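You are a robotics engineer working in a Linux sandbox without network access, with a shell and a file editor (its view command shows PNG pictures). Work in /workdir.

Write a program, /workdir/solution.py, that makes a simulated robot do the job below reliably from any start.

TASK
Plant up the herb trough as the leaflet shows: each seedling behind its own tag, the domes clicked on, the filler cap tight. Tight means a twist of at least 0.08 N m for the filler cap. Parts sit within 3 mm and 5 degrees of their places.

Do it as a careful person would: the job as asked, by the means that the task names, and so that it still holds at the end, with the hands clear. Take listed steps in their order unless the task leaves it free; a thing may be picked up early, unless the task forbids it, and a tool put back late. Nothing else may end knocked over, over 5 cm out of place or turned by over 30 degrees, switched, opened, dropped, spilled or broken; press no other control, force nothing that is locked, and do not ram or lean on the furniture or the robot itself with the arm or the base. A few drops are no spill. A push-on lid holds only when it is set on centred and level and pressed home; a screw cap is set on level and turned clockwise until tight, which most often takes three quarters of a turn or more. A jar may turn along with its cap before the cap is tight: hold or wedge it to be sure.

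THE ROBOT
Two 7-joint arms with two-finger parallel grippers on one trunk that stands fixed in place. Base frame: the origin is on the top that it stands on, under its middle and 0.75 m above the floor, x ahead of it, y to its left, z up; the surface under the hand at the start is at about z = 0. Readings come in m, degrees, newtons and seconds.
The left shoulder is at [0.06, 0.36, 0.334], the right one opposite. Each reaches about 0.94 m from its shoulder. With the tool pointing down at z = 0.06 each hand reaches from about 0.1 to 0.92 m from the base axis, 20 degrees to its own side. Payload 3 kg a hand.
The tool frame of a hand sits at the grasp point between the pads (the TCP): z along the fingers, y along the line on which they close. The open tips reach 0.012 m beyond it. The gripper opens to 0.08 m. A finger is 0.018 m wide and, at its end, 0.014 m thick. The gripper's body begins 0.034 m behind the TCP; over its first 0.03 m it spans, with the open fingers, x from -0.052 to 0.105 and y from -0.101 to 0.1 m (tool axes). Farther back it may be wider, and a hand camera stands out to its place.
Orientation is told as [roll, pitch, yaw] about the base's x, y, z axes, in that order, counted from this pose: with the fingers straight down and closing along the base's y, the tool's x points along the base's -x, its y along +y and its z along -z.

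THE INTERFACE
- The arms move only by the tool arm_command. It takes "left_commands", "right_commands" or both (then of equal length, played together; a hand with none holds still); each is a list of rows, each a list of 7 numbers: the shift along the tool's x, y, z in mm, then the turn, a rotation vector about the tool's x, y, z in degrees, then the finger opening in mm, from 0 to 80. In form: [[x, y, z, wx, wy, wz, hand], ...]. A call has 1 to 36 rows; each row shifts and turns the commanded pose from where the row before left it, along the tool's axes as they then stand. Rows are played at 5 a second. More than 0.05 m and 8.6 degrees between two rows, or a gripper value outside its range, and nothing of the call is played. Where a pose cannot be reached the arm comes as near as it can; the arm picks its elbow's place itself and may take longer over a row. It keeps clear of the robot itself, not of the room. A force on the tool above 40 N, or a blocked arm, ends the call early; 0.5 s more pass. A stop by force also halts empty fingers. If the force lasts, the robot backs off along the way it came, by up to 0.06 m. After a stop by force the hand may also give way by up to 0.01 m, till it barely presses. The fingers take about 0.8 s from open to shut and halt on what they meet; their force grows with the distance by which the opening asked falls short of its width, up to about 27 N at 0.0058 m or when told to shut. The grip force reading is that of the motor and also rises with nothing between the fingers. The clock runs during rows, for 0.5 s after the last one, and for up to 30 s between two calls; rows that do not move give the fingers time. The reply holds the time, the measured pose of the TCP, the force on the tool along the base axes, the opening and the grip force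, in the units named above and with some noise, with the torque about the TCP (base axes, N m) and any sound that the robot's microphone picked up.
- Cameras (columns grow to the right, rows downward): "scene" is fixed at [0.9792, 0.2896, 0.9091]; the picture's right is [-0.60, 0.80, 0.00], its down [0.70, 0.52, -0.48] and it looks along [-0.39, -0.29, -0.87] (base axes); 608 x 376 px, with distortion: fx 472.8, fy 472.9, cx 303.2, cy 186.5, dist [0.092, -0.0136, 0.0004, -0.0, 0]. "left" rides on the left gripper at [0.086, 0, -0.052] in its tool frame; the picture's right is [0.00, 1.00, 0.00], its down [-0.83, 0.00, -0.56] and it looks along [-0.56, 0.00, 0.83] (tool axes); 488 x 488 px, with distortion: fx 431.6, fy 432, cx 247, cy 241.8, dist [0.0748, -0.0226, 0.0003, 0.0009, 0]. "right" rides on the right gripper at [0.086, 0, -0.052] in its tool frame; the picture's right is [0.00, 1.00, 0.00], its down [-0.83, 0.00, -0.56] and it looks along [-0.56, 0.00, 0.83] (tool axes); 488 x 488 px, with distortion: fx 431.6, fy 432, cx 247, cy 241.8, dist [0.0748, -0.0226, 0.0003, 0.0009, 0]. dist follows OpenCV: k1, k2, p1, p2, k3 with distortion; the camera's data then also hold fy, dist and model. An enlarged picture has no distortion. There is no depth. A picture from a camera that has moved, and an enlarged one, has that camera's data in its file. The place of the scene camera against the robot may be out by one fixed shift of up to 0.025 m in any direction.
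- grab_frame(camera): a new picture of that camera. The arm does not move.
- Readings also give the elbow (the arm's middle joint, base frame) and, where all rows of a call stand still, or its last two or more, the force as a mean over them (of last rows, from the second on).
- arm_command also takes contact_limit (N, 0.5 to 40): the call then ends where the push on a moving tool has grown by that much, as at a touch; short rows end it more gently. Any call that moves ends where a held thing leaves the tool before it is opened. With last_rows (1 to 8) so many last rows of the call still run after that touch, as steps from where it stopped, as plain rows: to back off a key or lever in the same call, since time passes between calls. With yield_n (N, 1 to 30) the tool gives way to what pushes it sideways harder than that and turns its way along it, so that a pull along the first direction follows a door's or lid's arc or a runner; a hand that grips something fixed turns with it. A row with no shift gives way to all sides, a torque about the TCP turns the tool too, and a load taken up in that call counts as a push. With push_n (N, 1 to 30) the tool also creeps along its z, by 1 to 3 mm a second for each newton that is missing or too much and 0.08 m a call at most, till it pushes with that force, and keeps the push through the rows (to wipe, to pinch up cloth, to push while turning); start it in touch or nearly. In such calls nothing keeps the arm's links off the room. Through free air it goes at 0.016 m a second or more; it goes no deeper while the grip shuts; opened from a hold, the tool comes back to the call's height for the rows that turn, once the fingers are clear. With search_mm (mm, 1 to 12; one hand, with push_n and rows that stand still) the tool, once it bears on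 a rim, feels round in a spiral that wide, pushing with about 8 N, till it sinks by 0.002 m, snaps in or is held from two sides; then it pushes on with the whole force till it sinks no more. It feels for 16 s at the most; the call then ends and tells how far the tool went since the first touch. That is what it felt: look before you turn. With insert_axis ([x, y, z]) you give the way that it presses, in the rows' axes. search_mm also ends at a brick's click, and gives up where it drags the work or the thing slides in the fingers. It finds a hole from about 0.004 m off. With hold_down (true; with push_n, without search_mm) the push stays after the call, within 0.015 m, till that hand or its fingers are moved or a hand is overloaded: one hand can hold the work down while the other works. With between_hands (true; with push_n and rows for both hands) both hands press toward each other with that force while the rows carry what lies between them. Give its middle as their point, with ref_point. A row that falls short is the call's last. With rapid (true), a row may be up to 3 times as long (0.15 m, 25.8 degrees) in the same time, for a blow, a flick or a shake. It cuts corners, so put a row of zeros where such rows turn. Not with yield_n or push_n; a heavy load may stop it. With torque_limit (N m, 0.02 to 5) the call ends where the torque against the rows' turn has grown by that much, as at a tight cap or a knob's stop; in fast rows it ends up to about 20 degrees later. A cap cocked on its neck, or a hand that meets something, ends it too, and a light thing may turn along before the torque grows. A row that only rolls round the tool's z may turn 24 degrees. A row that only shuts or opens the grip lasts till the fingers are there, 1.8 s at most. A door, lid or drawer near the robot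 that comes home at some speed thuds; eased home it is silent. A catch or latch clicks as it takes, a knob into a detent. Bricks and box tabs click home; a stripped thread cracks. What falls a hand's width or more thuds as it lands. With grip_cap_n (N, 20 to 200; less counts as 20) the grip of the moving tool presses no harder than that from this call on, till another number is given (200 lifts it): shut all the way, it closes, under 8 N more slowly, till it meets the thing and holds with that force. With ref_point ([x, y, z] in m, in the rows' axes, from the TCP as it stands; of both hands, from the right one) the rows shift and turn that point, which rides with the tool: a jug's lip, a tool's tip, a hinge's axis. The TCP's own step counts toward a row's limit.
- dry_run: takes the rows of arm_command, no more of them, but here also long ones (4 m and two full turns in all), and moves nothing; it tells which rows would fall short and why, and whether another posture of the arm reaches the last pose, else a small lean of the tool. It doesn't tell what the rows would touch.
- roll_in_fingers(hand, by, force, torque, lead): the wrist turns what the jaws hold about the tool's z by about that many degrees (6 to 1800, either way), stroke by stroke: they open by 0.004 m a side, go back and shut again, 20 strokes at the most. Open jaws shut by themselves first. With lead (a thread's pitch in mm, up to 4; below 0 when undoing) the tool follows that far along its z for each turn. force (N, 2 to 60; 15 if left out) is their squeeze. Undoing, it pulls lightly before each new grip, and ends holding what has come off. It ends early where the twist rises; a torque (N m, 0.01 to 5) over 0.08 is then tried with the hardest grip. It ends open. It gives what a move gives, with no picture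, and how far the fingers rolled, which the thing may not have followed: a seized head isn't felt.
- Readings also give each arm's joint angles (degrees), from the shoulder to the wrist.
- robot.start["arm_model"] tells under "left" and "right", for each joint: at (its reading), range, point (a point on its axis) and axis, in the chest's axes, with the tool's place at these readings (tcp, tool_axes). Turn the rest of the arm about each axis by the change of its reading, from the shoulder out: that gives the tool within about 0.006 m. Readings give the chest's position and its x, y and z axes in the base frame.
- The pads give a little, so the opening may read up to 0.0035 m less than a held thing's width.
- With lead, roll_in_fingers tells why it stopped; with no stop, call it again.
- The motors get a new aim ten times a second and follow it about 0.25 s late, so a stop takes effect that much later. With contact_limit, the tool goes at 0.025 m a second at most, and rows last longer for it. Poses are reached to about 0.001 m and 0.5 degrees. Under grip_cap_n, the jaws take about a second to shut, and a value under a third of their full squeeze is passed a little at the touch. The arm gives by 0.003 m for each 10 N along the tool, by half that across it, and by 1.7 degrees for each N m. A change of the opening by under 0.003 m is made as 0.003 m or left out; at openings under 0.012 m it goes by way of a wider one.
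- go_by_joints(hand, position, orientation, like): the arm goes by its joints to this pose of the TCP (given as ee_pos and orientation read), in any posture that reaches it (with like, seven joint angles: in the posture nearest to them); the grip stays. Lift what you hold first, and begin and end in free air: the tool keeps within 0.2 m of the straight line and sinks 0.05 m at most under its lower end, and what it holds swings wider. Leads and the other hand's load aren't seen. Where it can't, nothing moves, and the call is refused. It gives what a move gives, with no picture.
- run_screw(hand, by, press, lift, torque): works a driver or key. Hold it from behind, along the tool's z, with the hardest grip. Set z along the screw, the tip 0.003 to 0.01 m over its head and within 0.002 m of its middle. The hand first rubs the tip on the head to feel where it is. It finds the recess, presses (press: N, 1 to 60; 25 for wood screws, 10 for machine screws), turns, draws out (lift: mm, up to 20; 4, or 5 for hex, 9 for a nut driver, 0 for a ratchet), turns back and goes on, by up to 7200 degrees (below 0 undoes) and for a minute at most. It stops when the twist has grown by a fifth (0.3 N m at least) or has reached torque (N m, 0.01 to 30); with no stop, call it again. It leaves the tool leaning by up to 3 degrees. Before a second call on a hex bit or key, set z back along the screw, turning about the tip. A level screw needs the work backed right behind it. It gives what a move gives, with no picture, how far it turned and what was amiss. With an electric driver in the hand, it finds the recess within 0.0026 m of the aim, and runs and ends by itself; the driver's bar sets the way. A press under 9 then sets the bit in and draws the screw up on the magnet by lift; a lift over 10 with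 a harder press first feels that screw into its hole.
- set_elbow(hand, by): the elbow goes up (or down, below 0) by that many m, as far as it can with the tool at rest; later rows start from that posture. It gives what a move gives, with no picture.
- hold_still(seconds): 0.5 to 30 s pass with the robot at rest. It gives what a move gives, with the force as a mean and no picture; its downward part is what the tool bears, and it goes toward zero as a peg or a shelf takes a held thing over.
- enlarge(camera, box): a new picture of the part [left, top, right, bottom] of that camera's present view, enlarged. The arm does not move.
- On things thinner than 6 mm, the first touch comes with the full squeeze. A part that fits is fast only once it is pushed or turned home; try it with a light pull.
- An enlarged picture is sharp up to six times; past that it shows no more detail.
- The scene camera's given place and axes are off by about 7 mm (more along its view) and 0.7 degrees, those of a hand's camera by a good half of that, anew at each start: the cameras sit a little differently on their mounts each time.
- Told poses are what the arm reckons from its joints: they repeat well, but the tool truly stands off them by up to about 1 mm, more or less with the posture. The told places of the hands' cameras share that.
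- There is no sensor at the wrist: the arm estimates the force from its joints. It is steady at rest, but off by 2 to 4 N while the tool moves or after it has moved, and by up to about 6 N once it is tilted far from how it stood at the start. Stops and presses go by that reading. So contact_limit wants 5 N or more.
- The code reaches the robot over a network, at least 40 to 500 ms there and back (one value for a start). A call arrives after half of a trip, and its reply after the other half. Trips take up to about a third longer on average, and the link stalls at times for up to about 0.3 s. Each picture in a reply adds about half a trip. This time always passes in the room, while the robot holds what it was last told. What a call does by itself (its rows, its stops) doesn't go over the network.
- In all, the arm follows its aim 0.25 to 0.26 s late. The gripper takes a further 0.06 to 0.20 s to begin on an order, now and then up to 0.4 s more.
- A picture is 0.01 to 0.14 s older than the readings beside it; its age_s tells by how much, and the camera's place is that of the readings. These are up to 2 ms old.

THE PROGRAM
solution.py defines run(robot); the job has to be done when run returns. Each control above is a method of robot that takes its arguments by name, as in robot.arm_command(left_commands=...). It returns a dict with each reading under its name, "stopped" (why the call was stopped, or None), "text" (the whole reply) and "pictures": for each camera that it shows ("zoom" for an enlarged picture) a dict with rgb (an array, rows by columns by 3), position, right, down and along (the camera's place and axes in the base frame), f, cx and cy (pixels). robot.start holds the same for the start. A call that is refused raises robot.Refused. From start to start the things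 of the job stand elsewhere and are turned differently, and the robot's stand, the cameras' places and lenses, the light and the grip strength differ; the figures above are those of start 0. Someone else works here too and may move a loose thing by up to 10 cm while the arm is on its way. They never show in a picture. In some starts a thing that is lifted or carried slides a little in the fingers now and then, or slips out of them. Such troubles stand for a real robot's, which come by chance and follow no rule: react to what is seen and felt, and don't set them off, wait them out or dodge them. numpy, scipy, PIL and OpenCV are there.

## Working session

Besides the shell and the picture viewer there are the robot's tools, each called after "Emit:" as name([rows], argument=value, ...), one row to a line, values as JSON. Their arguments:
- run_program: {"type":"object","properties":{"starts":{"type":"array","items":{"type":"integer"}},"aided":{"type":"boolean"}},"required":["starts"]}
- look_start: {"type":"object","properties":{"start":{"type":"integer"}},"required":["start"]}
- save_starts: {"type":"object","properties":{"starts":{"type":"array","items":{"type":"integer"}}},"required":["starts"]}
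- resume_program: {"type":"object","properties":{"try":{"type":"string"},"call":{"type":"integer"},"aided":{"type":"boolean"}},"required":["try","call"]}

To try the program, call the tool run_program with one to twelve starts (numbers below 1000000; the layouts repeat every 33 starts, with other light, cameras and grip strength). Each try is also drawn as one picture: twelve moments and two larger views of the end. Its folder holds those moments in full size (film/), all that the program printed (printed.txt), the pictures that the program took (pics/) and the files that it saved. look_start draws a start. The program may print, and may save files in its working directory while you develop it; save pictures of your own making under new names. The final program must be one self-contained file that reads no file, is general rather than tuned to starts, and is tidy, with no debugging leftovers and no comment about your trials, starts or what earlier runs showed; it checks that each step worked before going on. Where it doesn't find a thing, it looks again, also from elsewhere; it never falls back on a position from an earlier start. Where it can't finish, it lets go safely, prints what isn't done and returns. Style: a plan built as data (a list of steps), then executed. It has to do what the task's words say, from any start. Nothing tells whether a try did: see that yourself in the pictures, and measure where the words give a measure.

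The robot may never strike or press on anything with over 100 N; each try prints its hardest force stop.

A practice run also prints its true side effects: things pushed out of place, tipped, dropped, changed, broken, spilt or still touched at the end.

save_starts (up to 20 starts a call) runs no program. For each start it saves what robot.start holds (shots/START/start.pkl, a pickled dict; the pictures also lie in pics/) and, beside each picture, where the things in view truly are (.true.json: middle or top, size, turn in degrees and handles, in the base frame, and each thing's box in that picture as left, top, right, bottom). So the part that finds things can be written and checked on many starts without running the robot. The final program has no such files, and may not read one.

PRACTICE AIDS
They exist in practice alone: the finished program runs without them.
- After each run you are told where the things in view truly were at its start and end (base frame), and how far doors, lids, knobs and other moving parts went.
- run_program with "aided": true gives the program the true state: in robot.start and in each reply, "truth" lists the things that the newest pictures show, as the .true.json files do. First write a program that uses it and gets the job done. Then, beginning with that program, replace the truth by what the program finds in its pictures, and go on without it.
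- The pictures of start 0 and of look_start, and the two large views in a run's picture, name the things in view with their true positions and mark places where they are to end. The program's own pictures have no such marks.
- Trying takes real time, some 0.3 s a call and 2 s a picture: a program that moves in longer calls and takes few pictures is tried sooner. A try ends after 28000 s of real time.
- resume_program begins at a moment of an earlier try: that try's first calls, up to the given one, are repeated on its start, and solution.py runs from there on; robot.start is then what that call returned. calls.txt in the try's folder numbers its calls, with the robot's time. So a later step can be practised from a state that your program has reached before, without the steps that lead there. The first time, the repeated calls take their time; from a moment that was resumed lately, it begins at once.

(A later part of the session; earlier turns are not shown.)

```bash
cd /workdir && sed -n 1,420p src/e_job.py
```

```text
# ---------------------------------------------------------------- the job

@dataclass(frozen=True)
class Hold:
    """A way of taking a part between the fingers."""
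    at: tuple  # the point on the part down to which the fingertips reach
    openings: tuple  # of the fingers, as they come and as they let go
    widths: tuple  # least and greatest opening that is read while the part is held
    leans: tuple = (0,)  # the tool's tilts on the part, about the line on which the fingers close
    spins: tuple = ()  # the tool's yaws on the part; none for a round part, which takes any
    bite: float = 7.0  # how far leaning fingers reach past the part's axis
    twist: float = 0.0  # the tool's turn about its own axis after that

    def tool(self, spin, lean):
        """The tool's pose on the part."""
        rise = self.bite * np.cos(np.radians(lean)) + 9 * abs(np.sin(np.radians(lean)))
        return (shift(*self.at) @ shift(z=rise) @ turn(z=spin) @ turn(y=lean)
                @ shift(z=12 - self.bite) @ turn(z=self.twist) @ DOWN)


@dataclass(frozen=True)
class Handling:
    """How a sort of part is taken and set in."""
    fasten: object  # the Job method that takes it the last stretch into its seat
    depth: float  # how far it sinks past what stands around its seat
    play: float  # how far off its foot may be as it enters
    fitting: Hold  # for setting it in
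    shifting: tuple = ()  # holds for moving it to a better place
    passing: Hold = None  # for picking it up fallen and passing it to the other hand


@dataclass(frozen=True)
class Step:
    """One part to be fitted."""
    part: str
    seat: tuple  # where it belongs: on the deck, or for the deck on the trough
    handling: Handling


@dataclass
class Grip:
    """A chosen way of taking a thing."""
    arm: Arm
    thing: Thing
    hold: Hold
    grasp: np.ndarray  # the thing's pose in the tool frame


LOOKOUTS = (  # rounds of the survey: the camera's distance and slant, and the places to look at
    (500, 0, ((500, -140), (390, -330), (520, -450), (470, 110), (510, 290))),
    (500, 0, ((270, -420), (640, -300), (380, -130), (620, -80))),
    (400, -20, ((590, 120), (590, 300), (420, 200), (560, 440))),
    (400, -20, ((520, -620), (550, -400), (550, -200), (550, -10))),
    (500, 0, ((300, 100), (300, 350), (660, 200), (660, -500))),
)
ROUND_VIEWS = ((0, 55, 260), (75, 0, 230), (-75, 0, 230), (0, 20, 340))  # yaw, pitch, distance
SLANTS = (0, -10, 10, -20, 20, -30, 30, -40, -55)
ALL_ROUND = tuple(range(0, 360, 15))
BIASES = (0.0, 0.0, 1.3, -1.3)
ATTEMPTS = 7


class Job:
    def __init__(self, robot):
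        self.robot, self.scene = robot, Scene()
        self.troubles = (Trouble, robot.Refused)
        self.arms = [Arm(robot, side) for side in ("left", "right")]
        self.shunned = []  # tool poses at which a grip has failed in this step

    # ---- getting about

    def travel(self, arm, goal):
        """Goes up, across at the lowest height that clears all things, and down to the goal."""
        boxes = hand_boxes(arm.opening if not arm.load else arm.width)
        if arm.load:
            corners = carry(arm.grasp, arm.load.shape.corners)
            boxes.append([corners.min(axis=0), corners.max(axis=0)])
        obstacles = self.scene.obstacles(arm.load)
        if not arm.load and clearance(arm.pose, boxes, obstacles) > 20:
            arm.untwist()
        lowest = min(arm.pose[2, 3], goal[2, 3])
        for height in np.arange(lowest, max(lowest, 420) + 1, 15):
            start, end = (at_height(pose, max(height, pose[2, 3])) for pose in (arm.pose, goal))
            if all(clearance(pose, boxes, obstacles) > 16
                   for pose in [start] + arm.between(start, end, 20.0)):
                break
        arm.move(start, end, goal)

    def call_on(self, arm):
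        """Takes any other arm out of this one's way."""
        for other in self.arms:
            if other is not arm and apart(other.pose, other.rest) > 30:
                self.travel(other, other.rest)
        return arm

    def nearest_arm(self, pose):
        """The nearest arm; one with an empty hand and a calibrated camera is preferred."""
        return min(self.arms, key=lambda arm: (
            bool(arm.load), norm(pose[:3, 3] - arm.shoulder) + 200 * (arm.trim is None)))

    # ---- looking

    def view_from(self, arm, poses):
        """Takes a picture from the first of these poses that is clear and well within reach."""
        obstacles = self.scene.obstacles()
        pose = min(poses, key=lambda pose: (clearance(pose, hand_boxes(80), obstacles) < 25,
                                            max(arm.strain(pose), 0.82)))
        arm.opening = 80.0
        self.travel(self.call_on(arm), pose)
        return arm.look()

    def view_from_above(self, place, distance, slant=0):
        arm, ground = self.nearest_arm(place), at_height(place, 0)
        pitch = tilt_of(arm.mount) + slant
        return self.view_from(arm, [
            arm.facing(ground, arm.azimuth(ground), pitch + more, distance + extra)
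            for extra in (0, 60, 120) for more in SLANTS if slant + more >= -40])

    def views_round(self, arm, place):
        """Pictures of a place from several sides."""
        for yaw, pitch, distance in ROUND_VIEWS:
            yaw += WRIST_MIDDLE[arm.side] / 3
            yield self.view_from(arm, [
                arm.facing(place, arm.azimuth(place) + share * yaw, max(pitch + slant, -15), distance)
                for slant in SLANTS for share in (1, 0.7, 0.4)])

    def survey(self, wanted):
        """Looks over the table, from more and more places, until these things are found."""
        for distance, slant, places in LOOKOUTS:
            if any(thing.pose is None for thing in wanted):
                self.scene.take_in(*[self.view_from_above(shift(*place), distance, slant)
                                     for place in places])

    def locate(self, thing):
        """Makes sure of a thing's place from straight above it; searches for it if it is gone."""
        for _ in range(3):
            self.survey([thing])
            last = thing.pose
            if last is None:
                break
            for distance, slant in ((310 + thing.shape.radius / 2, 0), (420, -20), (500, 0)):
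                if thing in self.scene.take_in(self.view_from_above(last, distance, slant)):
                    break
            else:
                thing.pose = None
            if thing.pose is not None and apart(thing.pose, last) < 30:
                return self.inspect(thing)
        raise Trouble(f"the {thing.kind.name} is not to be seen")

    def inspect(self, thing):
        """Measures a thing that rests askew from several sides, since one view can't tell its tilt."""
        if askew(thing):
            views = self.views_round(self.nearest_arm(thing.pose),
                                     thing.pose @ shift(*thing.shape.middle))
            sighting = fit_from_all_sides(list(views), thing.shape, thing.pose,
                                          self.scene.known(thing, self.scene.trough))
            if sighting.score > 0.5:
                thing.pose = sighting.pose

    def locate_trough(self):
        """Makes sure of the trough's place; the side with the emblem faces away from the robot."""
        scene = self.scene
        if scene.deck.state == "seated":
            with suppress(Strayed):
                return self.sight_deck(self.view_from_above(scene.deck.pose, 340))
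        scene.trough.state = "loose"
        self.locate(scene.trough)
        scene.trough.pose = shift(*scene.trough.pose[:2, 3]) @ turn(z=yaw_of(scene.trough.pose) % 180)
        if scene.deck.state == "seated":
            scene.move_deck(scene.trough.pose @ shift(z=DECK_LEVEL))
            self.sight_deck(self.view_from_above(scene.deck.pose, 340), reach=16)

    def calibrate(self, arm):
        """Finds how the camera sits on its mount, from views of the deck from several sides."""
        deck = self.scene.deck
        others = self.scene.known(deck, self.scene.trough)
        sightings = [fit_afresh(view, DECK, deck.pose, leeway(15, 1), others, reach=16)
                     for view in self.views_round(arm, deck.pose)]
        sightings = [sighting for sighting in sightings if sighting.score > 0.7]
        if len(sightings) < 3:
            raise Trouble("the deck is not where it was")
        arm.trim, pose = camera_trim(sightings)
        self.scene.move_deck(pose)

    def sight_deck(self, view, reach=7):
        """Refreshes the seated deck's place from a close view."""
        deck = self.scene.deck
        sighting = fit(view, DECK, deck.pose, leeway((3, 3, 0.4), (0.15, 0.15, 1.5)),
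                       self.scene.known(deck, self.scene.trough), reach)
        if sighting.score < 0.5:
            raise Strayed("the trough is not where it was")
        self.scene.move_deck(sighting.pose)

    def sight_load(self, arm, view):
        """Refreshes how the held thing sits in the fingers.

        A small thing that hangs from them can only slide down; others may swing as well.
        """
        def fit_from(pose, slides, swing):
            pivot = arm.pose[:3, 3] - pose[:3, 3]
            return fit(view, shape, pose, leeway(slides, (0.5, swing, 0.5), arm.pose, pivot))

        thing = arm.load
        hanging = thing.kind.patch and tilt_of(thing.pose) < 10
        shape = {SEEDLING: PINCHED, DOME: KNOB if hanging else DOME}.get(thing.shape, thing.shape)
        best = fit_from(thing.pose, (0.3, 0.7, 0.8), 0.4)
        if best.score < 0.85:
            swings = (0,) if hanging else both_ways(0, 4, 9, 15)
            slips = [shift(z=-drop) @ arm.pose @ turn(y=swing) @ arm.grasp
                     for drop in (-3, 0, 3, 6, 9) for swing in swings]
            slips.sort(key=lambda pose: Outline(view, shape, pose, ()).slide(1.5))
            slipped = max((fit_from(pose, (0.3, 0.5, 2), 0.4 + max(swings) / 10)
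                           for pose in slips[-3:]), key=score_of)
            if slipped.score > best.score + 0.1 + swing_between(slipped.pose, best.pose) / 100:
                best = slipped
        leafless = hanging and best.score < 0.6 and paint_share(best, thing.kind) < 0.04
        if arm.width < 1 or (shape is PINCHED and (best.score < 0.35 or leafless)):
            on_deck = thing.kind.patch and over_trough(thing.pose[:3, 3], self.scene.trough.pose)
            thing.pose = thing.shape.laid(thing.pose, DECK_LEVEL if on_deck else FLOOR)
            thing.state, arm.load = "loose", None
            raise Trouble(f"the {thing.kind.name} has slipped out of the fingers")
        if best.score > 0.35:
            thing.pose, arm.grasp = best.pose, inv(arm.pose) @ best.pose

    # ---- choosing a grip

    def merit(self, arm, tool, opening, around):
        """How well the arm can work at that pose among these obstacles; -inf if not at all."""
        body, tips = (carry(tool, points)[:, 2].min() for points in (
            BODY_CORNERS, box((-9, 9), both_ways(opening / 2 + 14), (12,))))
        tilt, wrist = tilt_of(tool @ DOWN), arm.wrist(tool)
        if tilt > 78 or body < 16 or tips < -4 or wrist[2] < 110:
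            return -np.inf
        strain = max(arm.strain(tool), arm.strain(shift(z=50) @ tool))
        failures = sum(apart(pose, tool) < 8 and norm(turn_of(inv(pose) @ tool)) < 20
                       for pose in self.shunned)
        if strain > 1.3 or failures > 1:
            return -np.inf
        room = min(clearance(pose, hand_boxes(opening), around)
                   for pose in (tool, tool @ shift(z=-25), tool @ shift(z=-55), shift(z=40) @ tool))
        gaps = norm(around - wrist, axis=1)
        if room < 0 or np.any(gaps < 60):
            return -np.inf
        forearm_room = gaps[around[:, 2] > 170].min(initial=190)
        return (min(room, 4 + room / 5) + forearm_room / 15 - 3 * strain - 4 * failures - tilt / 15
                - max(50 - body, 0) / 10 - norm(tool[:3, 3] - arm.shoulder) / 150)

    def approaches(self, arm, thing, pose, tools, opening):
        """These tool poses on the thing, as (merit, pose in the base frame)."""
        around = self.scene.obstacles(thing)
        around = around[norm(around - pose[:3, 3], axis=1) < 420]
        around[around[:, 2] < thing.shape.lowest(pose) + 5, 2] -= 7  # fingertips may touch its support
        return [(self.merit(arm, pose @ tool, opening, around), pose @ tool) for tool in tools]

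    def choose(self, thing, hold, targets=()):
        """A grip on the thing, and the pose at one of the targets to which that grip can take it."""
        options = []
        for arm, lean in itertools.product(self.arms, hold.leans):
            tools = [hold.tool(spin, lean) for spin in hold.spins or level_spins(thing.pose)]
            picks = self.approaches(arm, thing, thing.pose, tools, hold.openings[0])
            if arm.trim is None or max(merit for merit, _ in picks) == -np.inf:
                continue
            pairs = [] if targets else list(zip(picks, picks))
            for target in targets:
                tools = [hold.tool(spin, lean) for spin in hold.spins or level_spins(target)]
                places = self.approaches(arm, thing, target, tools, hold.openings[1])
                pairs += zip(picks, places) if hold.spins else itertools.product(picks, places)
            options += [(a + b + min(a, b) - apart(pick, place) / 100, arm, lean, pick, place)
                        for (a, pick), (b, place) in pairs if a + b > -np.inf]
        reached = {}
        for _, arm, lean, pick, place in sorted(options, key=lambda option: -option[0]):
            for tool in (pick, place):
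                if id(tool) not in reached:
                    reached[id(tool)] = self.call_on(arm).can_reach(shift(z=70) @ tool, tool)
                if not reached[id(tool)]:
                    break
            else:
                if not hold.spins:
                    thing.pose = pick @ inv(hold.tool(0, lean))
                return Grip(arm, thing, hold, inv(pick) @ thing.pose), place @ inv(pick) @ thing.pose
        raise OutOfReach(f"the {thing.kind.name} is out of reach")

    # ---- picking and setting down

    def close_on(self, grip, *other_fingers):
        """Comes at the thing along the fingers, looking twice on the way, and takes it."""
        arm, thing, hold = grip.arm, grip.thing, grip.hold
        self.shunned.append(thing.pose @ inv(grip.grasp))
        arm.opening = float(hold.openings[0])
        self.travel(arm, thing.pose @ inv(grip.grasp) @ shift(z=-55))
        for back in (24, 0):
            sighting = self.scene.follow(arm.look(*other_fingers), thing)
            if sighting.score > 0.5:
                thing.pose = settled(sighting, thing.pose, hold)
            elif thing.state == "loose":
                raise Trouble(f"the {thing.kind.name} is not where it was")
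            goal = thing.pose @ inv(grip.grasp)
            x, y, z = carry(inv(goal), arm.pose[:3, 3])
            if np.hypot(x, y) > 2.5:
                arm.move(goal @ shift(z=z))
            if arm.lower(goal @ shift(z=-back), 4.0, 8):
                if carry(inv(goal), arm.pose[:3, 3])[2] < -5:
                    raise Trouble(f"the hand met something on its way to the {thing.kind.name}")
                arm.move(shift(z=1) @ arm.pose)
        if thing.shape is SEEDLING:
            arm.pinch(2 * SEEDLING.corners[:, 0].max())
        else:
            arm.grip(0)
        if not hold.widths[0] < arm.width < hold.widths[1]:
            arm.grip(hold.openings[0])
            raise Trouble(f"the fingers did not close on the {thing.kind.name}")
        self.shunned.pop()
        self.scene.vacate(thing)
        arm.load, arm.hold, arm.origin, thing.state = thing, hold, thing.pose, "held"
        arm.grasp = shift(*carry(inv(arm.pose), goal[:3, 3]) * (1, 0, 1)) @ grip.grasp

    def pick(self, grip):
        arm = grip.arm
        self.close_on(grip)
        arm.lower(shift(z=22) @ arm.pose, 4.0, 30)
        arm.move(shift(z=23) @ arm.pose)
        self.sight_load(arm, arm.look())

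    def let_go(self, arm, rise=60):
        """Opens the fingers and draws the hand straight up."""
        arm.grip(arm.hold.openings[1])
        arm.load.pose, arm.load.state, arm.load = arm.pose @ arm.grasp, "loose", None
        arm.move(shift(z=rise) @ arm.pose)

    def set_down(self, arm, target):
        """Puts the held thing on the ground at that pose."""
        self.travel(self.call_on(arm), shift(z=35) @ target @ inv(arm.grasp))
        for _ in range(2):
            self.sight_load(arm, arm.look())
            arm.move(shift(z=10) @ target @ inv(arm.grasp))
        arm.lower(shift(z=-FLOOR - 1) @ target @ inv(arm.grasp), 1.0, 6)
        self.let_go(arm, 80)

    def hand_over(self, giver, hold):
        """Offers the held thing to the other hand, which takes it in that hold."""
        thing, taker = giver.load, next(arm for arm in self.arms if arm is not giver)
        side, angle = np.sign(giver.shoulder[1]), 180 - tilt_of(giver.grasp)
        meeting = shift(520, np.clip(giver.pose[1, 3], -180, 180), 250)
        self.travel(giver, meeting @ turn(x=-side * angle / 2) @ turn(z=-side * 90) @ DOWN)
        self.sight_load(giver, giver.look())
        tool = min((hold.tool(spin, 0) for spin in hold.spins or (90, -90)),
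                   key=lambda tool: abs(yaw_of(thing.pose @ tool @ DOWN)))
        taker.opening = float(hold.openings[0])
        self.travel(taker, thing.pose @ tool @ shift(z=-130))
        if not hold.spins:
            thing.pose = thing.pose @ tool @ inv(hold.tool(0, 0))
            tool = hold.tool(0, 0)
        self.close_on(Grip(taker, thing, hold, inv(tool)), *giver.fingers(2.0))
        taker.origin, giver.load = None, None
        giver.grip(giver.hold.openings[0])
        giver.move(giver.pose @ shift(z=-90))
        self.sight_load(taker, taker.look())
        return self.call_on(taker)

    def best_turn(self, arm, targets):
        """One of the targets, turned about its axis as suits the hand that holds the thing."""
        tools = [turn(z=spin) @ inv(arm.grasp) for spin in ((0, 180) if arm.hold.spins else ALL_ROUND)]
        places = [place for target in targets
                  for place in self.approaches(arm, arm.load, target, tools, arm.hold.openings[1])]
        for merit, place in sorted(places, key=lambda place: -place[0]):
            if merit > -np.inf and arm.can_reach(shift(z=70) @ place, place):
                return place @ arm.grasp
        raise Trouble(f"the place for the {arm.load.kind.name} is out of reach")

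    def put_back(self, arm):
        """Sets the held thing down where it was picked up, or after a hand-over on a free spot."""
        if arm.origin is None:
            arm.origin = self.best_turn(arm, self.scene.free_spots(arm.load))
        self.set_down(arm, arm.origin)

    def better_rests(self, thing, handling):
        """Lists of poses on free spots: standing ones, then lying ones that are easy to pick from."""
        def ease(pose):
            hold = handling.passing
            tools = [hold.tool(spin, hold.leans[0]) for spin in hold.spins or level_spins(pose)]
            return max(merit for arm in self.arms
                       for merit, _ in self.approaches(arm, thing, pose, tools, hold.openings[0]))

        shape, spots = thing.shape, self.scene.free_spots(thing)
        if spots and not thing.kind.standing:
            yield spots
        if spots and askew(thing):
            lying = shape.laid(shape.fallen @ shift(*-shape.middle), 0)
            poses = sorted((spot @ turn(z=yaw) @ lying for spot in spots for yaw in ALL_ROUND[::2]),
                           key=lambda pose: apart(pose, thing.pose) / 200 - ease(pose))
            yield poses[:14]
            yield poses[:60]

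    def make_room(self, thing):
        """Moves a thing that can't be taken as it rests, or else the nearest one in its way."""
        near = [other for other in self.scene.known() if other.state == "loose" and other.kind.patch
                and other.shape is not other.kind.standing and apart(other.pose, thing.pose) < 140]
        for mover in sorted(near, key=lambda other: apart(other.pose, thing.pose)):
            handling = next(step.handling for step in PLAN if step.part == mover.kind.name)
            for targets, hold in itertools.product(self.better_rests(mover, handling),
                                                   handling.shifting):
                with suppress(OutOfReach):
                    grip, target = self.choose(mover, hold, targets)
                    self.pick(grip)
                    return self.set_down(grip.arm, target)
        self.shunned.clear()
        raise OutOfReach(f"the {thing.kind.name} is out of reach")

    def stand_up(self, thing, handling):
        """Takes a fallen thing with one hand and then, in its hold for fitting, with the other."""
        if not handling.passing or tilt_of(thing.pose) < 45:
            raise OutOfReach(f"the {thing.kind.name} has not fallen over")
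        grip, _ = self.choose(thing, handling.passing)
        self.pick(grip)
        return self.hand_over(grip.arm, handling.fitting)

    def fetch(self, thing, step):
        """Gets the thing into a hand, ready to be set in; gives the arm and the seated pose."""
```

```bash
cd /workdir && sed -n '421,$p' src/e_job.py; cat dev_wrap.py
```

```text
        for _ in range(5):
            with suppress(OutOfReach):
                grip, target = self.choose(thing, step.handling.fitting, [self.seat(step)])
                self.pick(grip)
                return grip.arm, target
            try:
                arm = self.stand_up(thing, step.handling)
                if thing.kind.standing:
                    return arm, self.best_turn(arm, [self.seat(step)])
                self.put_back(arm)
            except OutOfReach:
                self.make_room(thing)
            self.locate(thing)
        raise OutOfReach(f"the {thing.kind.name} is out of reach")

    # ---- fitting a part

    def pots_at(self, pose):
        return [pot for pot in self.scene.known()
                if pot.shape is POT and pot.state == "seated" and apart(pot.pose, pose) < 10]

    def seat(self, step):
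        """The pose in which the step's part belongs; seedlings and domes go by their pot."""
        if step.part == "deck":
            return self.scene.trough.pose @ shift(*step.seat)
        pose = self.scene.deck.pose @ shift(*step.seat)
        for pot in self.pots_at(pose):
            pose[:2, 3] = carry(pot.pose, [0, 0, 48])[:2]
        return pose

    def aim(self, arm, step, spin):
        """Looks at the held part and at its seat, and gives the tool pose that would seat it."""
        view, scene = arm.look(), self.scene
        self.sight_load(arm, view)
        if arm.load is not scene.deck:
            self.sight_deck(view)
        for pot in self.pots_at(self.seat(step)):
            sighting = fit(view, POT, pot.pose, leeway((1, 1, 0.1), 0.1),
                           scene.known(pot, scene.trough))
            if sighting.score > 0.6 and sighting.outline.seen > 0.25:
                pot.pose = sighting.pose
        return self.seat(step) @ turn(z=spin) @ inv(arm.grasp)

    def set_in(self, arm, step, spin, bias):
        """Brings the held part over its seat and into it, off by the bias along the line of sight."""
        depth, play = step.handling.depth, step.handling.play
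        self.travel(arm, shift(z=depth + 25) @ self.seat(step) @ turn(z=spin) @ inv(arm.grasp))
        for _ in range(4):
            goal = self.aim(arm, step, spin) @ shift(x=bias)
            over = shift(z=depth + 5) @ goal
            off = (over @ arm.grasp - arm.load.pose)[:3, 3]
            if norm(off[:2]) < play and norm(off) < 3 and swing_between(over, arm.pose) < 1.2:
                break
            arm.move(over)
        step.handling.fasten(self, arm, goal)

    def rest_in(self, arm, goal):
        """Lowers a part until it rests in its seat."""
        if not arm.lower(shift(z=7) @ goal, 3.0, 7):
            arm.lower(shift(z=-1.5) @ goal, 1.0, 6)
        for reach in (2.5, 4.0):
            if arm.pose[2, 3] - goal[2, 3] > 2.2:
                arm.jiggle(reach, reach / 3, 6)
        self.expect_at(arm, goal, 3.0)

    def plant(self, arm, goal):
        """Lowers a seedling onto the floor of its pot without pressing it."""
        arm.lower(shift(z=0.5) @ goal, 2.5, 6)
        self.expect_at(arm, goal, 8.0)

    def push_in(self, arm, goal):
        """Pushes a tag's stem down its socket, feeling for the slot if it meets the rim."""
        if arm.lower(shift(z=11) @ goal, 0.8, 6):
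            arm.play([arm.pose] * 3, push_n=10, search_mm=4)
        self.expect_at(arm, goal, 15.0)
        arm.lower(at_height(arm.pose, goal[2, 3] - 5), 1.2, 14)
        self.expect_at(arm, goal, 8.0)

    def click_on(self, arm, goal):
        """Presses a dome onto its pot, giving way sideways, until it is heard to snap."""
        arm.lower(shift(z=14) @ goal, 4.0, 7)
        self.expect_at(arm, goal, 18.0)
        for press in (lambda: arm.lower(shift(z=-3) @ goal, 1.0, 6),
                      lambda: arm.play([arm.pose] * 8, push_n=20, yield_n=2),
                      lambda: arm.play([arm.pose] * 8, push_n=29, yield_n=2),
                      lambda: arm.lower(shift(z=-25) @ arm.pose, 1.0, 34)):
            press()
            if "snap" in arm.text:
                arm.play([shift(z=GIVE * max(arm.force[2], 0.0)) @ arm.pose] * 2)
                return
            self.expect_at(arm, goal, 7.0)
        raise Stuck("the dome did not snap on")

    def screw_on(self, arm, goal):
        """Sets the cap on the neck and turns it until the twist shows that it is tight."""
        arm.lower(shift(z=3) @ goal, 0.8, 6)
        self.expect_at(arm, goal, 7.5)
        turned = arm.roll(by=900, torque=0.14, lead=3)
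        if "torque asked" not in arm.stopped:
            turned += arm.roll(by=900, torque=0.14, lead=3)
        if "torque asked" not in arm.stopped or turned < 240:
            arm.roll(by=-900, lead=-3)
            arm.grip(0)
            raise Stuck("the cap did not run down its thread and come tight")

    @staticmethod
    def expect_at(arm, goal, within):
        if arm.pose[2, 3] - goal[2, 3] > within:
            raise Stuck(f"the {arm.load.kind.name} did not go down into its seat")

    def sits(self, view, thing, step):
        """Whether the picture shows the part in its seat."""
        scene = self.scene
        if thing is scene.deck:
            sighting = fit_afresh(view, DECK, self.seat(step), leeway(4, 2), (), reach=8)
        else:
            self.sight_deck(view)
            sighting = fit(view, thing.shape, self.seat(step), leeway((1, 1, 0.5), 1.5),
                           scene.known(thing, scene.trough))
        level = at_height(upright(sighting.pose), self.seat(step)[2, 3])
        raised = abs(carry(sighting.pose - level, thing.shape.corners)[:, 2]).max()
        if sighting.score < 0.45 or raised > 2.8 or paint_share(sighting, thing.kind) < 0.06:
            return False
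        thing.pose, thing.state = level, "seated"
        return True

    def check_seated(self, arm, thing, step):
        if not (self.sits(arm.look(), thing, step)
                or self.sits(self.view_from_above(thing.pose, 300), thing, step)):
            raise Trouble(f"the {thing.kind.name} does not sit in its place")

    def fit_part(self, step):
        """One attempt at a step."""
        scene = self.scene
        spare = [thing for thing in scene.things
                 if thing.kind.name == step.part and thing.state == "loose"]
        thing = min(spare, key=self.bother)
        if thing is scene.deck:
            self.locate(thing)
        for arm in self.arms:
            if arm.trim is None and (thing is not scene.deck or arm is self.nearest_arm(thing.pose)):
                self.calibrate(arm)
        if thing is scene.deck:
            self.locate_trough()
        else:
            self.locate(thing)
        arm, target = self.fetch(thing, step)
        spin = yaw_of(inv(self.seat(step)) @ target)
        for bias in BIASES:
            try:
                self.set_in(self.call_on(arm), step, spin, bias)
                break
            except Stuck as trouble:
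                if bias == BIASES[-1]:
                    raise
                print(f"{step.part}: {trouble}")
                arm.move(shift(z=step.handling.depth + 10) @ arm.pose)
                if isinstance(trouble, Strayed):
                    self.locate_trough()
        self.let_go(arm, 130 if thing is scene.deck else 60)
        self.check_seated(arm, thing, step)

    def bother(self, thing):
        """Ranks like parts: first one that is on the trough, then standing ones, near ones first."""
        if thing.pose is None or thing is self.scene.deck:
            return np.inf
        return (apart(thing.pose, self.scene.deck.pose) + 1000 * (tilt_of(thing.pose) > 45)
                - 2000 * aloft(thing.shape, thing.pose))

    def recover(self):
        """After trouble: gets the hands up and clear, and puts back what is held."""
        for arm in sorted(self.arms, key=lambda arm: bool(arm.load)):
            with suppress(*self.troubles):
                if arm.pose[2, 3] < 300:
                    arm.move(shift(z=50) @ arm.pose if arm.load else arm.pose @ shift(z=-50))
            with suppress(Trouble):
                if arm.load:
                    self.sight_load(arm, arm.look())
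            if arm.load:
                self.put_back(arm)

    def carry_out(self, step):
        self.shunned.clear()
        for attempt in range(ATTEMPTS):
            try:
                if attempt:
                    self.recover()
                    self.locate_trough()
                self.fit_part(step)
                return True
            except self.troubles as trouble:
                print(f"{step.part}: {trouble}")
        with suppress(*self.troubles):
            self.recover()
        return False

    def withdraw(self):
        """Gets the hands clear; what could not be put back is lowered onto whatever is below."""
        for arm in self.arms:
            with suppress(*self.troubles):
                if arm.load:
                    arm.lower(at_height(arm.pose, 0), 4.0, 6)
                    self.let_go(arm)
                self.travel(arm, arm.rest)


def level_spins(pose):
    """The tool's yaws on a round thing; on a fallen one the fingers have to close nearly level."""
    if abs(tilt_of(pose) - 90) > 45:
        return ALL_ROUND
    return [heading(pose[2, :2]) + side + roll for side in (0, 180) for roll in both_ways(0, 11, 22)]


def settled(sighting, last, hold):
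    """A measured pose, without the slight tilt and the spin that a round thing can't show."""
    pose = sighting.pose
    if not hold.spins:
        pose = pose @ turn(z=yaw_of(inv(pose) @ last))
    return upright(pose) if tilt_of(pose) < 5 and sighting.shape is not DECK else pose


# ---------------------------------------------------------------- the plan

DECKS = Handling(Job.rest_in, 6, 0.8, Hold((15, HOLE_Y, 3), (30, 24), (2, 8), spins=(90, -90)))
CAPS = Handling(
    Job.screw_on, 9.2, 0.8, Hold((0, 0, 5.5), (39, 46), (25, 32)),
    [Hold((0, 0, 8), (39, 39), (25, 32), both_ways(0, 20, 40)),
     Hold((0, 0, 11), (39, 39), (25, 32)), Hold((0, 0, -1), (39, 39), (25, 32), both_ways(90))],
    Hold((0, 0, 0), (39, 39), (25, 32), (-110, -130)))
POTS = Handling(
    Job.rest_in, 38.5, 1.5, Hold((0, 0, 45.5), (66, 58), (44, 52.5), both_ways(0, 15, 30)),
    [Hold((0, 0, 45.5), (62, 58), (44, 52.5), both_ways(0, 15, 30, 45)),
     Hold((0, 0, 10), (54, 50), (31, 42), both_ways(60, 75, 90))],
    Hold((0, 0, 9), (54, 50), (31, 42), (-90, -105)))
SEEDLINGS = Handling(
    Job.plant, 26.5, 1.2, Hold((0, 0, 28.5), (48, 41), (24, 33)),
    [Hold((0, 0, 28.5), (42, 41), (24, 33), both_ways(0, 20, 40)),
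     Hold((0, 0, 8), (46, 41), (24, 33), both_ways(60, 75, 90, 110)),
     Hold((0, 0, 10), (40, 40), (24, 33), both_ways(55, 75, 90, 105, 125), bite=3)],
    Hold((0, 0, 8), (46, 41), (24, 33), (-105, -125)))
TAGS = Handling(
    Job.push_in, 17, 0.7, Hold((0, 0, 24), (20, 12), (0.7, 4.2), spins=(0, 180)),
    [Hold((0, 0, 19), (49, 49), (35, 43), both_ways(45, 60, 75, 90, 105), (90, -90), bite=3),
     Hold((0, 0, -3), (18, 18), (4.5, 10), both_ways(90), (90, -90), bite=3),
     Hold((0, 0, 10), (47, 47), (33, 41), both_ways(90), (90, -90), bite=3, twist=90)],
    Hold((0, 0, -3), (20, 20), (4.5, 10), (-90,), (90, -90), bite=3))
DOMES = Handling(
    Job.click_on, 52, 0.9, Hold((0, 0, 72), (34, 30), (9.5, 16)),
    [Hold((0, 0, 72), (34, 34), (9.5, 16), both_ways(0, 25, 45, 55, 65, 75, 88, 100))],
    Hold((0, 0, 22), (70, 66), (48, 58), (-90, -105, -120)))

PLAN = [
    Step("deck", (0, 0, DECK_LEVEL), DECKS),
    Step("filler cap", (NECK_X, HOLE_Y, 1), CAPS),
    *(Step("pot", (x, HOLE_Y, -38.5), POTS) for x in HOLES.values()),
    *(Step(f"{herb} seedling", (x, HOLE_Y, -12), SEEDLINGS) for herb, x in HOLES.items()),
    *(Step(f"{herb} tag", (x, SOCKET_Y, -9), TAGS) for herb, x in HOLES.items()),
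    *(Step("dome", (x, HOLE_Y, 4), DOMES) for x in HOLES.values()),
]


def run(robot):
    job = Job(robot)
    with suppress(*job.troubles):
        job.survey(job.scene.things)
    left_over = list(itertools.dropwhile(job.carry_out, PLAN))
    job.withdraw()
    print("Not done: " + ", ".join(step.part for step in left_over) if left_over else "All done.")


# ---- development wrapper
import pickle, time, traceback, builtins
np.set_printoptions(precision=1, suppress=True, linewidth=200)
_f = open('log.txt', 'w'); _D = dict(n=0, quiet=0, truth={}, t0=time.time(), t=0); _P = open('log.pkl', 'wb')
def _log(*a): _f.write(' '.join(map(str, a)) + '\n'); _f.flush()
def print(*a): _log('PRINT', *a); builtins.print(_D['n'], *a)
def _ps(p): return f'{p[:3,3]} y{yaw_of(p):.1f} l{lean_and_yaw(p)[0][:2]}'
class _Robot:
    def __init__(s, r): s.r = r; s.start = r.start; s.Refused = r.Refused
    def __getattr__(s, name):
        def call(**k):
            _D['n'] += 1
            try: r = getattr(s.r, name)(**k)
            except Exception as e: _log('   ', _D['n'], name, 'REFUSED', e); raise
            side = k.get('hand') or k.get('camera') or ('left' if 'left_commands' in k else 'right')
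            if name == 'dry_run': _log('   ', _D['n'], 'dry', r['text']); return r
            _D['t'] = r.get('time', _D['t'])
            if r.get('pictures'): _D['truth'] = r.get('truth') or []; _D['pic'] = _D['n']
            if name == 'arm_command' or name not in ('grab_frame', 'enlarge'):
                ex = [l for l in r['text'].split('\n') if not l.startswith(('left_', 'right_', 'time', 'chest')) and l.strip() and 'truth' not in l and 'joints allow' not in l]
                _log('   ', _D['n'], name[:4], side[0], len(k.get(side + '_commands', '')), {a: b for a, b in k.items() if 'commands' not in a} or '', np.array(r[side + '_ee_pos']) * 1000, np.array(r[side + '_orientation']), 'F', np.array(r[side + '_contact_force']), 'w%.1f g%.1f j%.0f' % (r[side + '_grip_width'] * 1000, r[side + '_grip_force'], r[side + '_joint angles'][2]), ' | '.join(ex)[:300], *([r[side + '_elbow'], r[side + '_joint angles']] if 'forearm' in r['text'] or 'blocked' in r['text'] else []))
            return r
        return call
_look = Arm.look
def _look2(arm, *a, **k):
    v = _look(arm, *a, **k); v.n = _D['n']
    pic = dict(v.picture); pic['rgb'] = cv2.imencode('.png', pic['rgb'])[1]
    pickle.dump(dict(what='pic', n=v.n, side=arm.side, pic=pic, pose=arm.pose, width=arm.width, trim=arm.trim, truth=_D['truth'], things=[(t.kind.name, _sn(t.shape), t.pose, t.state) for t in _D['job'].scene.things]), _P); _P.flush()
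    if arm.load: _log('  held', v.n, _tr(arm.load.shape, arm.load.pose))
    return v
Arm.look = _look2
def _sn(shape):
    for k in KINDS.values():
        if shape is k.shape: return k.name
        if shape is k.standing: return k.name + '+'
    return 'rack' if shape is RACK else 'pinched' if shape is PINCHED else 'knob'
def _tr(shape, pose):
    shape = {PINCHED: SEEDLING, KNOB: DOME}.get(shape, shape)
    word = _sn(shape).strip('+').split()[-1].replace('pot', 'wick')
    c = carry(pose, KINDS[_sn(shape).strip('+')].shape.middle) if _sn(shape) not in ('?', 'rack') else pose[:3, 3]
    q = [t for t in _D['truth'] if word in t['name'] and 'leaflet' not in t['name']]
    if not q: return ''
    t = min(q, key=lambda t: norm(c - np.array(t['centre']) * 1000))
    return f"ERR {c - np.array(t['centre']) * 1000} ty{t['yaw']:.0f} tt{t['tilt']}"
_fit = fit
def fit(view, shape, guess, prior, others=(), reach=0.0, more_views=()):
    s = _fit(view, shape, guess, prior, others, reach, more_views)
    if not _D['quiet']:
        _log('  fit', getattr(view, 'n', 0), _sn(shape), '%.2f %.2f n%d' % (s.score, s.outline.seen, len(s.outline.points)), _ps(s.pose), 'd', (s.pose - guess)[:3, 3], _tr(shape, s.pose))
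        pickle.dump(dict(what='fit', n=getattr(view, 'n', 0), shape=_sn(shape), guess=guess, prior=prior, reach=reach, others=[(_sn(o.shape), o.pose) for o in others], pose=s.pose, score=s.score, ctx=_D.get('ctx')), _P)
    return s
def _wrap(cls, name, quiet=False, after=None):
    f = getattr(cls, name)
    def g(self, *a, **k):
        _log('>', name, *[x.part + str(x.seat) if isinstance(x, Step) else x.kind.name if isinstance(x, Thing) else x.side if isinstance(x, Arm) else f'{x.arm.side} {x.thing.kind.name} at{x.hold.at[2]} lean{180 - tilt_of(x.grasp):.0f}' for x in a if isinstance(x, (Step, Thing, Arm, Grip))], 't%.0f r%.0f' % (_D['t'], time.time() - _D['t0']))
        _D['quiet'] += quiet; old = _D.get('ctx'); _D['ctx'] = name
        try: r = f(self, *a, **k)
        finally: _D['quiet'] -= quiet; _D['ctx'] = old
        if after: after(self, r)
        return r
    setattr(cls, name, g)
def _scene(sc, r):
    last = _D.setdefault('last', {})
    for t in sc.things:
        o = last.get(t)
        if (o is None) != (t.pose is None) or (o is not None and t.state == 'loose' and norm(o - t.pose) > 12): _log('  scene', t.kind.name, None if t.pose is None else _ps(t.pose))
        last[t] = t.pose
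    if sc.missing(): _log('  missing', [t.kind.name for t in sc.missing()])
_wrap(Scene, 'take_in', True, _scene)
_wrap(Job, 'calibrate', after=lambda j, r: _log('  trims', [None if a.trim is None else (a.trim[:3, 3], turn_of(a.trim).round(2).tolist()) for a in j.arms]))
for _n in ('fit_part', 'choose', 'pick', 'make_room', 'put_back', 'hand_over', 'set_down', 'set_in', 'check_seated', 'recover', 'sight_load', 'inspect', 'put_down'):
    if hasattr(Job, _n): _wrap(Job, _n)
_init = Job.__init__
def _init2(self, r): _D['job'] = self; _init(self, r)
Job.__init__ = _init2
_play = Arm.play
def _play2(arm, poses, **k):
    _play(arm, poses, **k)
    if 0: _log('  off', (arm.pose - poses[-1])[:3, 3], turn_of(arm.pose @ inv(poses[-1])))
Arm.play = _play2
import io
def _statics():
    d = {'k' + n: k for n, k in KINDS.items()}
    d.update({'s' + n: k.shape for n, k in KINDS.items()}); d.update({'t' + n: k.standing for n, k in KINDS.items() if k.standing}); d['rack'] = RACK
    return d
class _Pk(pickle.Pickler):
    def persistent_id(s, o):
        if isinstance(o, (Kind, Shape)): return next(n for n, v in _statics().items() if v is o)
class _Up(pickle.Unpickler):
    def persistent_load(s, n): return _statics()[n]
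_carry_out = Job.carry_out
def _save(job, step, name=None):
    i = [k for k, s in enumerate(PLAN) if s is step][0]
    st = dict(job.robot.start); st['pictures'] = {k: {a: b for a, b in p.items() if a != 'rgb'} for k, p in st['pictures'].items()}
    with open(f'state{name or i}.pkl', 'wb') as f:
        _Pk(f).dump(dict(i=i, n=_D['n'], drops=dict(_D.get('drops', {})), start=st, things=[vars(t) for t in job.scene.things], scene={k: v for k, v in vars(job.scene).items() if k not in ('things', 'trough', 'deck', 'leaflet')}, arms={s: {k: v for k, v in vars(a).items() if k not in ('robot', 'hold')} for s, a in enumerate(job.arms)}))
    return i
_fit_part = Job.fit_part
def _fit_part2(job, step): _save(job, step, f"c{_D['n']}"); _log('SAVE', f"c{_D['n']}"); return _fit_part(job, step)
Job.fit_part = _fit_part2
def _carry2(job, step):
    i = _save(job, step)
    _log('STEP', i, step.part, 'call', _D['n'], 't%.0f r%.0f' % (_D['t'], time.time() - _D['t0']))
    if i > _D.get('stop', 99): raise SystemError('dev stop')
    return _carry_out(job, step)
Job.carry_out = _carry2
_run = run
def _resume(robot, blob):
    s = _Up(io.BytesIO(blob)).load(); robot.start = s['start']; _D['n'] = s['n']; _D['drops'] = s.get('drops', {}) if 'redrop' not in _D else _D['redrop']
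    job = Job(robot)
    while len(job.scene.things) < len(s['things']): job.scene.things.append(Thing(None, None))
    for t, v in zip(job.scene.things, s['things']): vars(t).update(v)
    vars(job.scene).update(s['scene'])
    for k, v in s['arms'].items(): vars(job.arms[k]).update(v)
    if 'hook' in _D: return _D['hook'](job)
    print([st.part for st in itertools.dropwhile(job.carry_out, PLAN[s['i']:])]); job.withdraw()
def run(robot):
    try: _resume(_Robot(robot), _D['blob']) if 'blob' in _D else _run(_Robot(robot))
    except Exception: _log(traceback.format_exc()); builtins.print('CRASH', traceback.format_exc().splitlines()[-1][:150])
```

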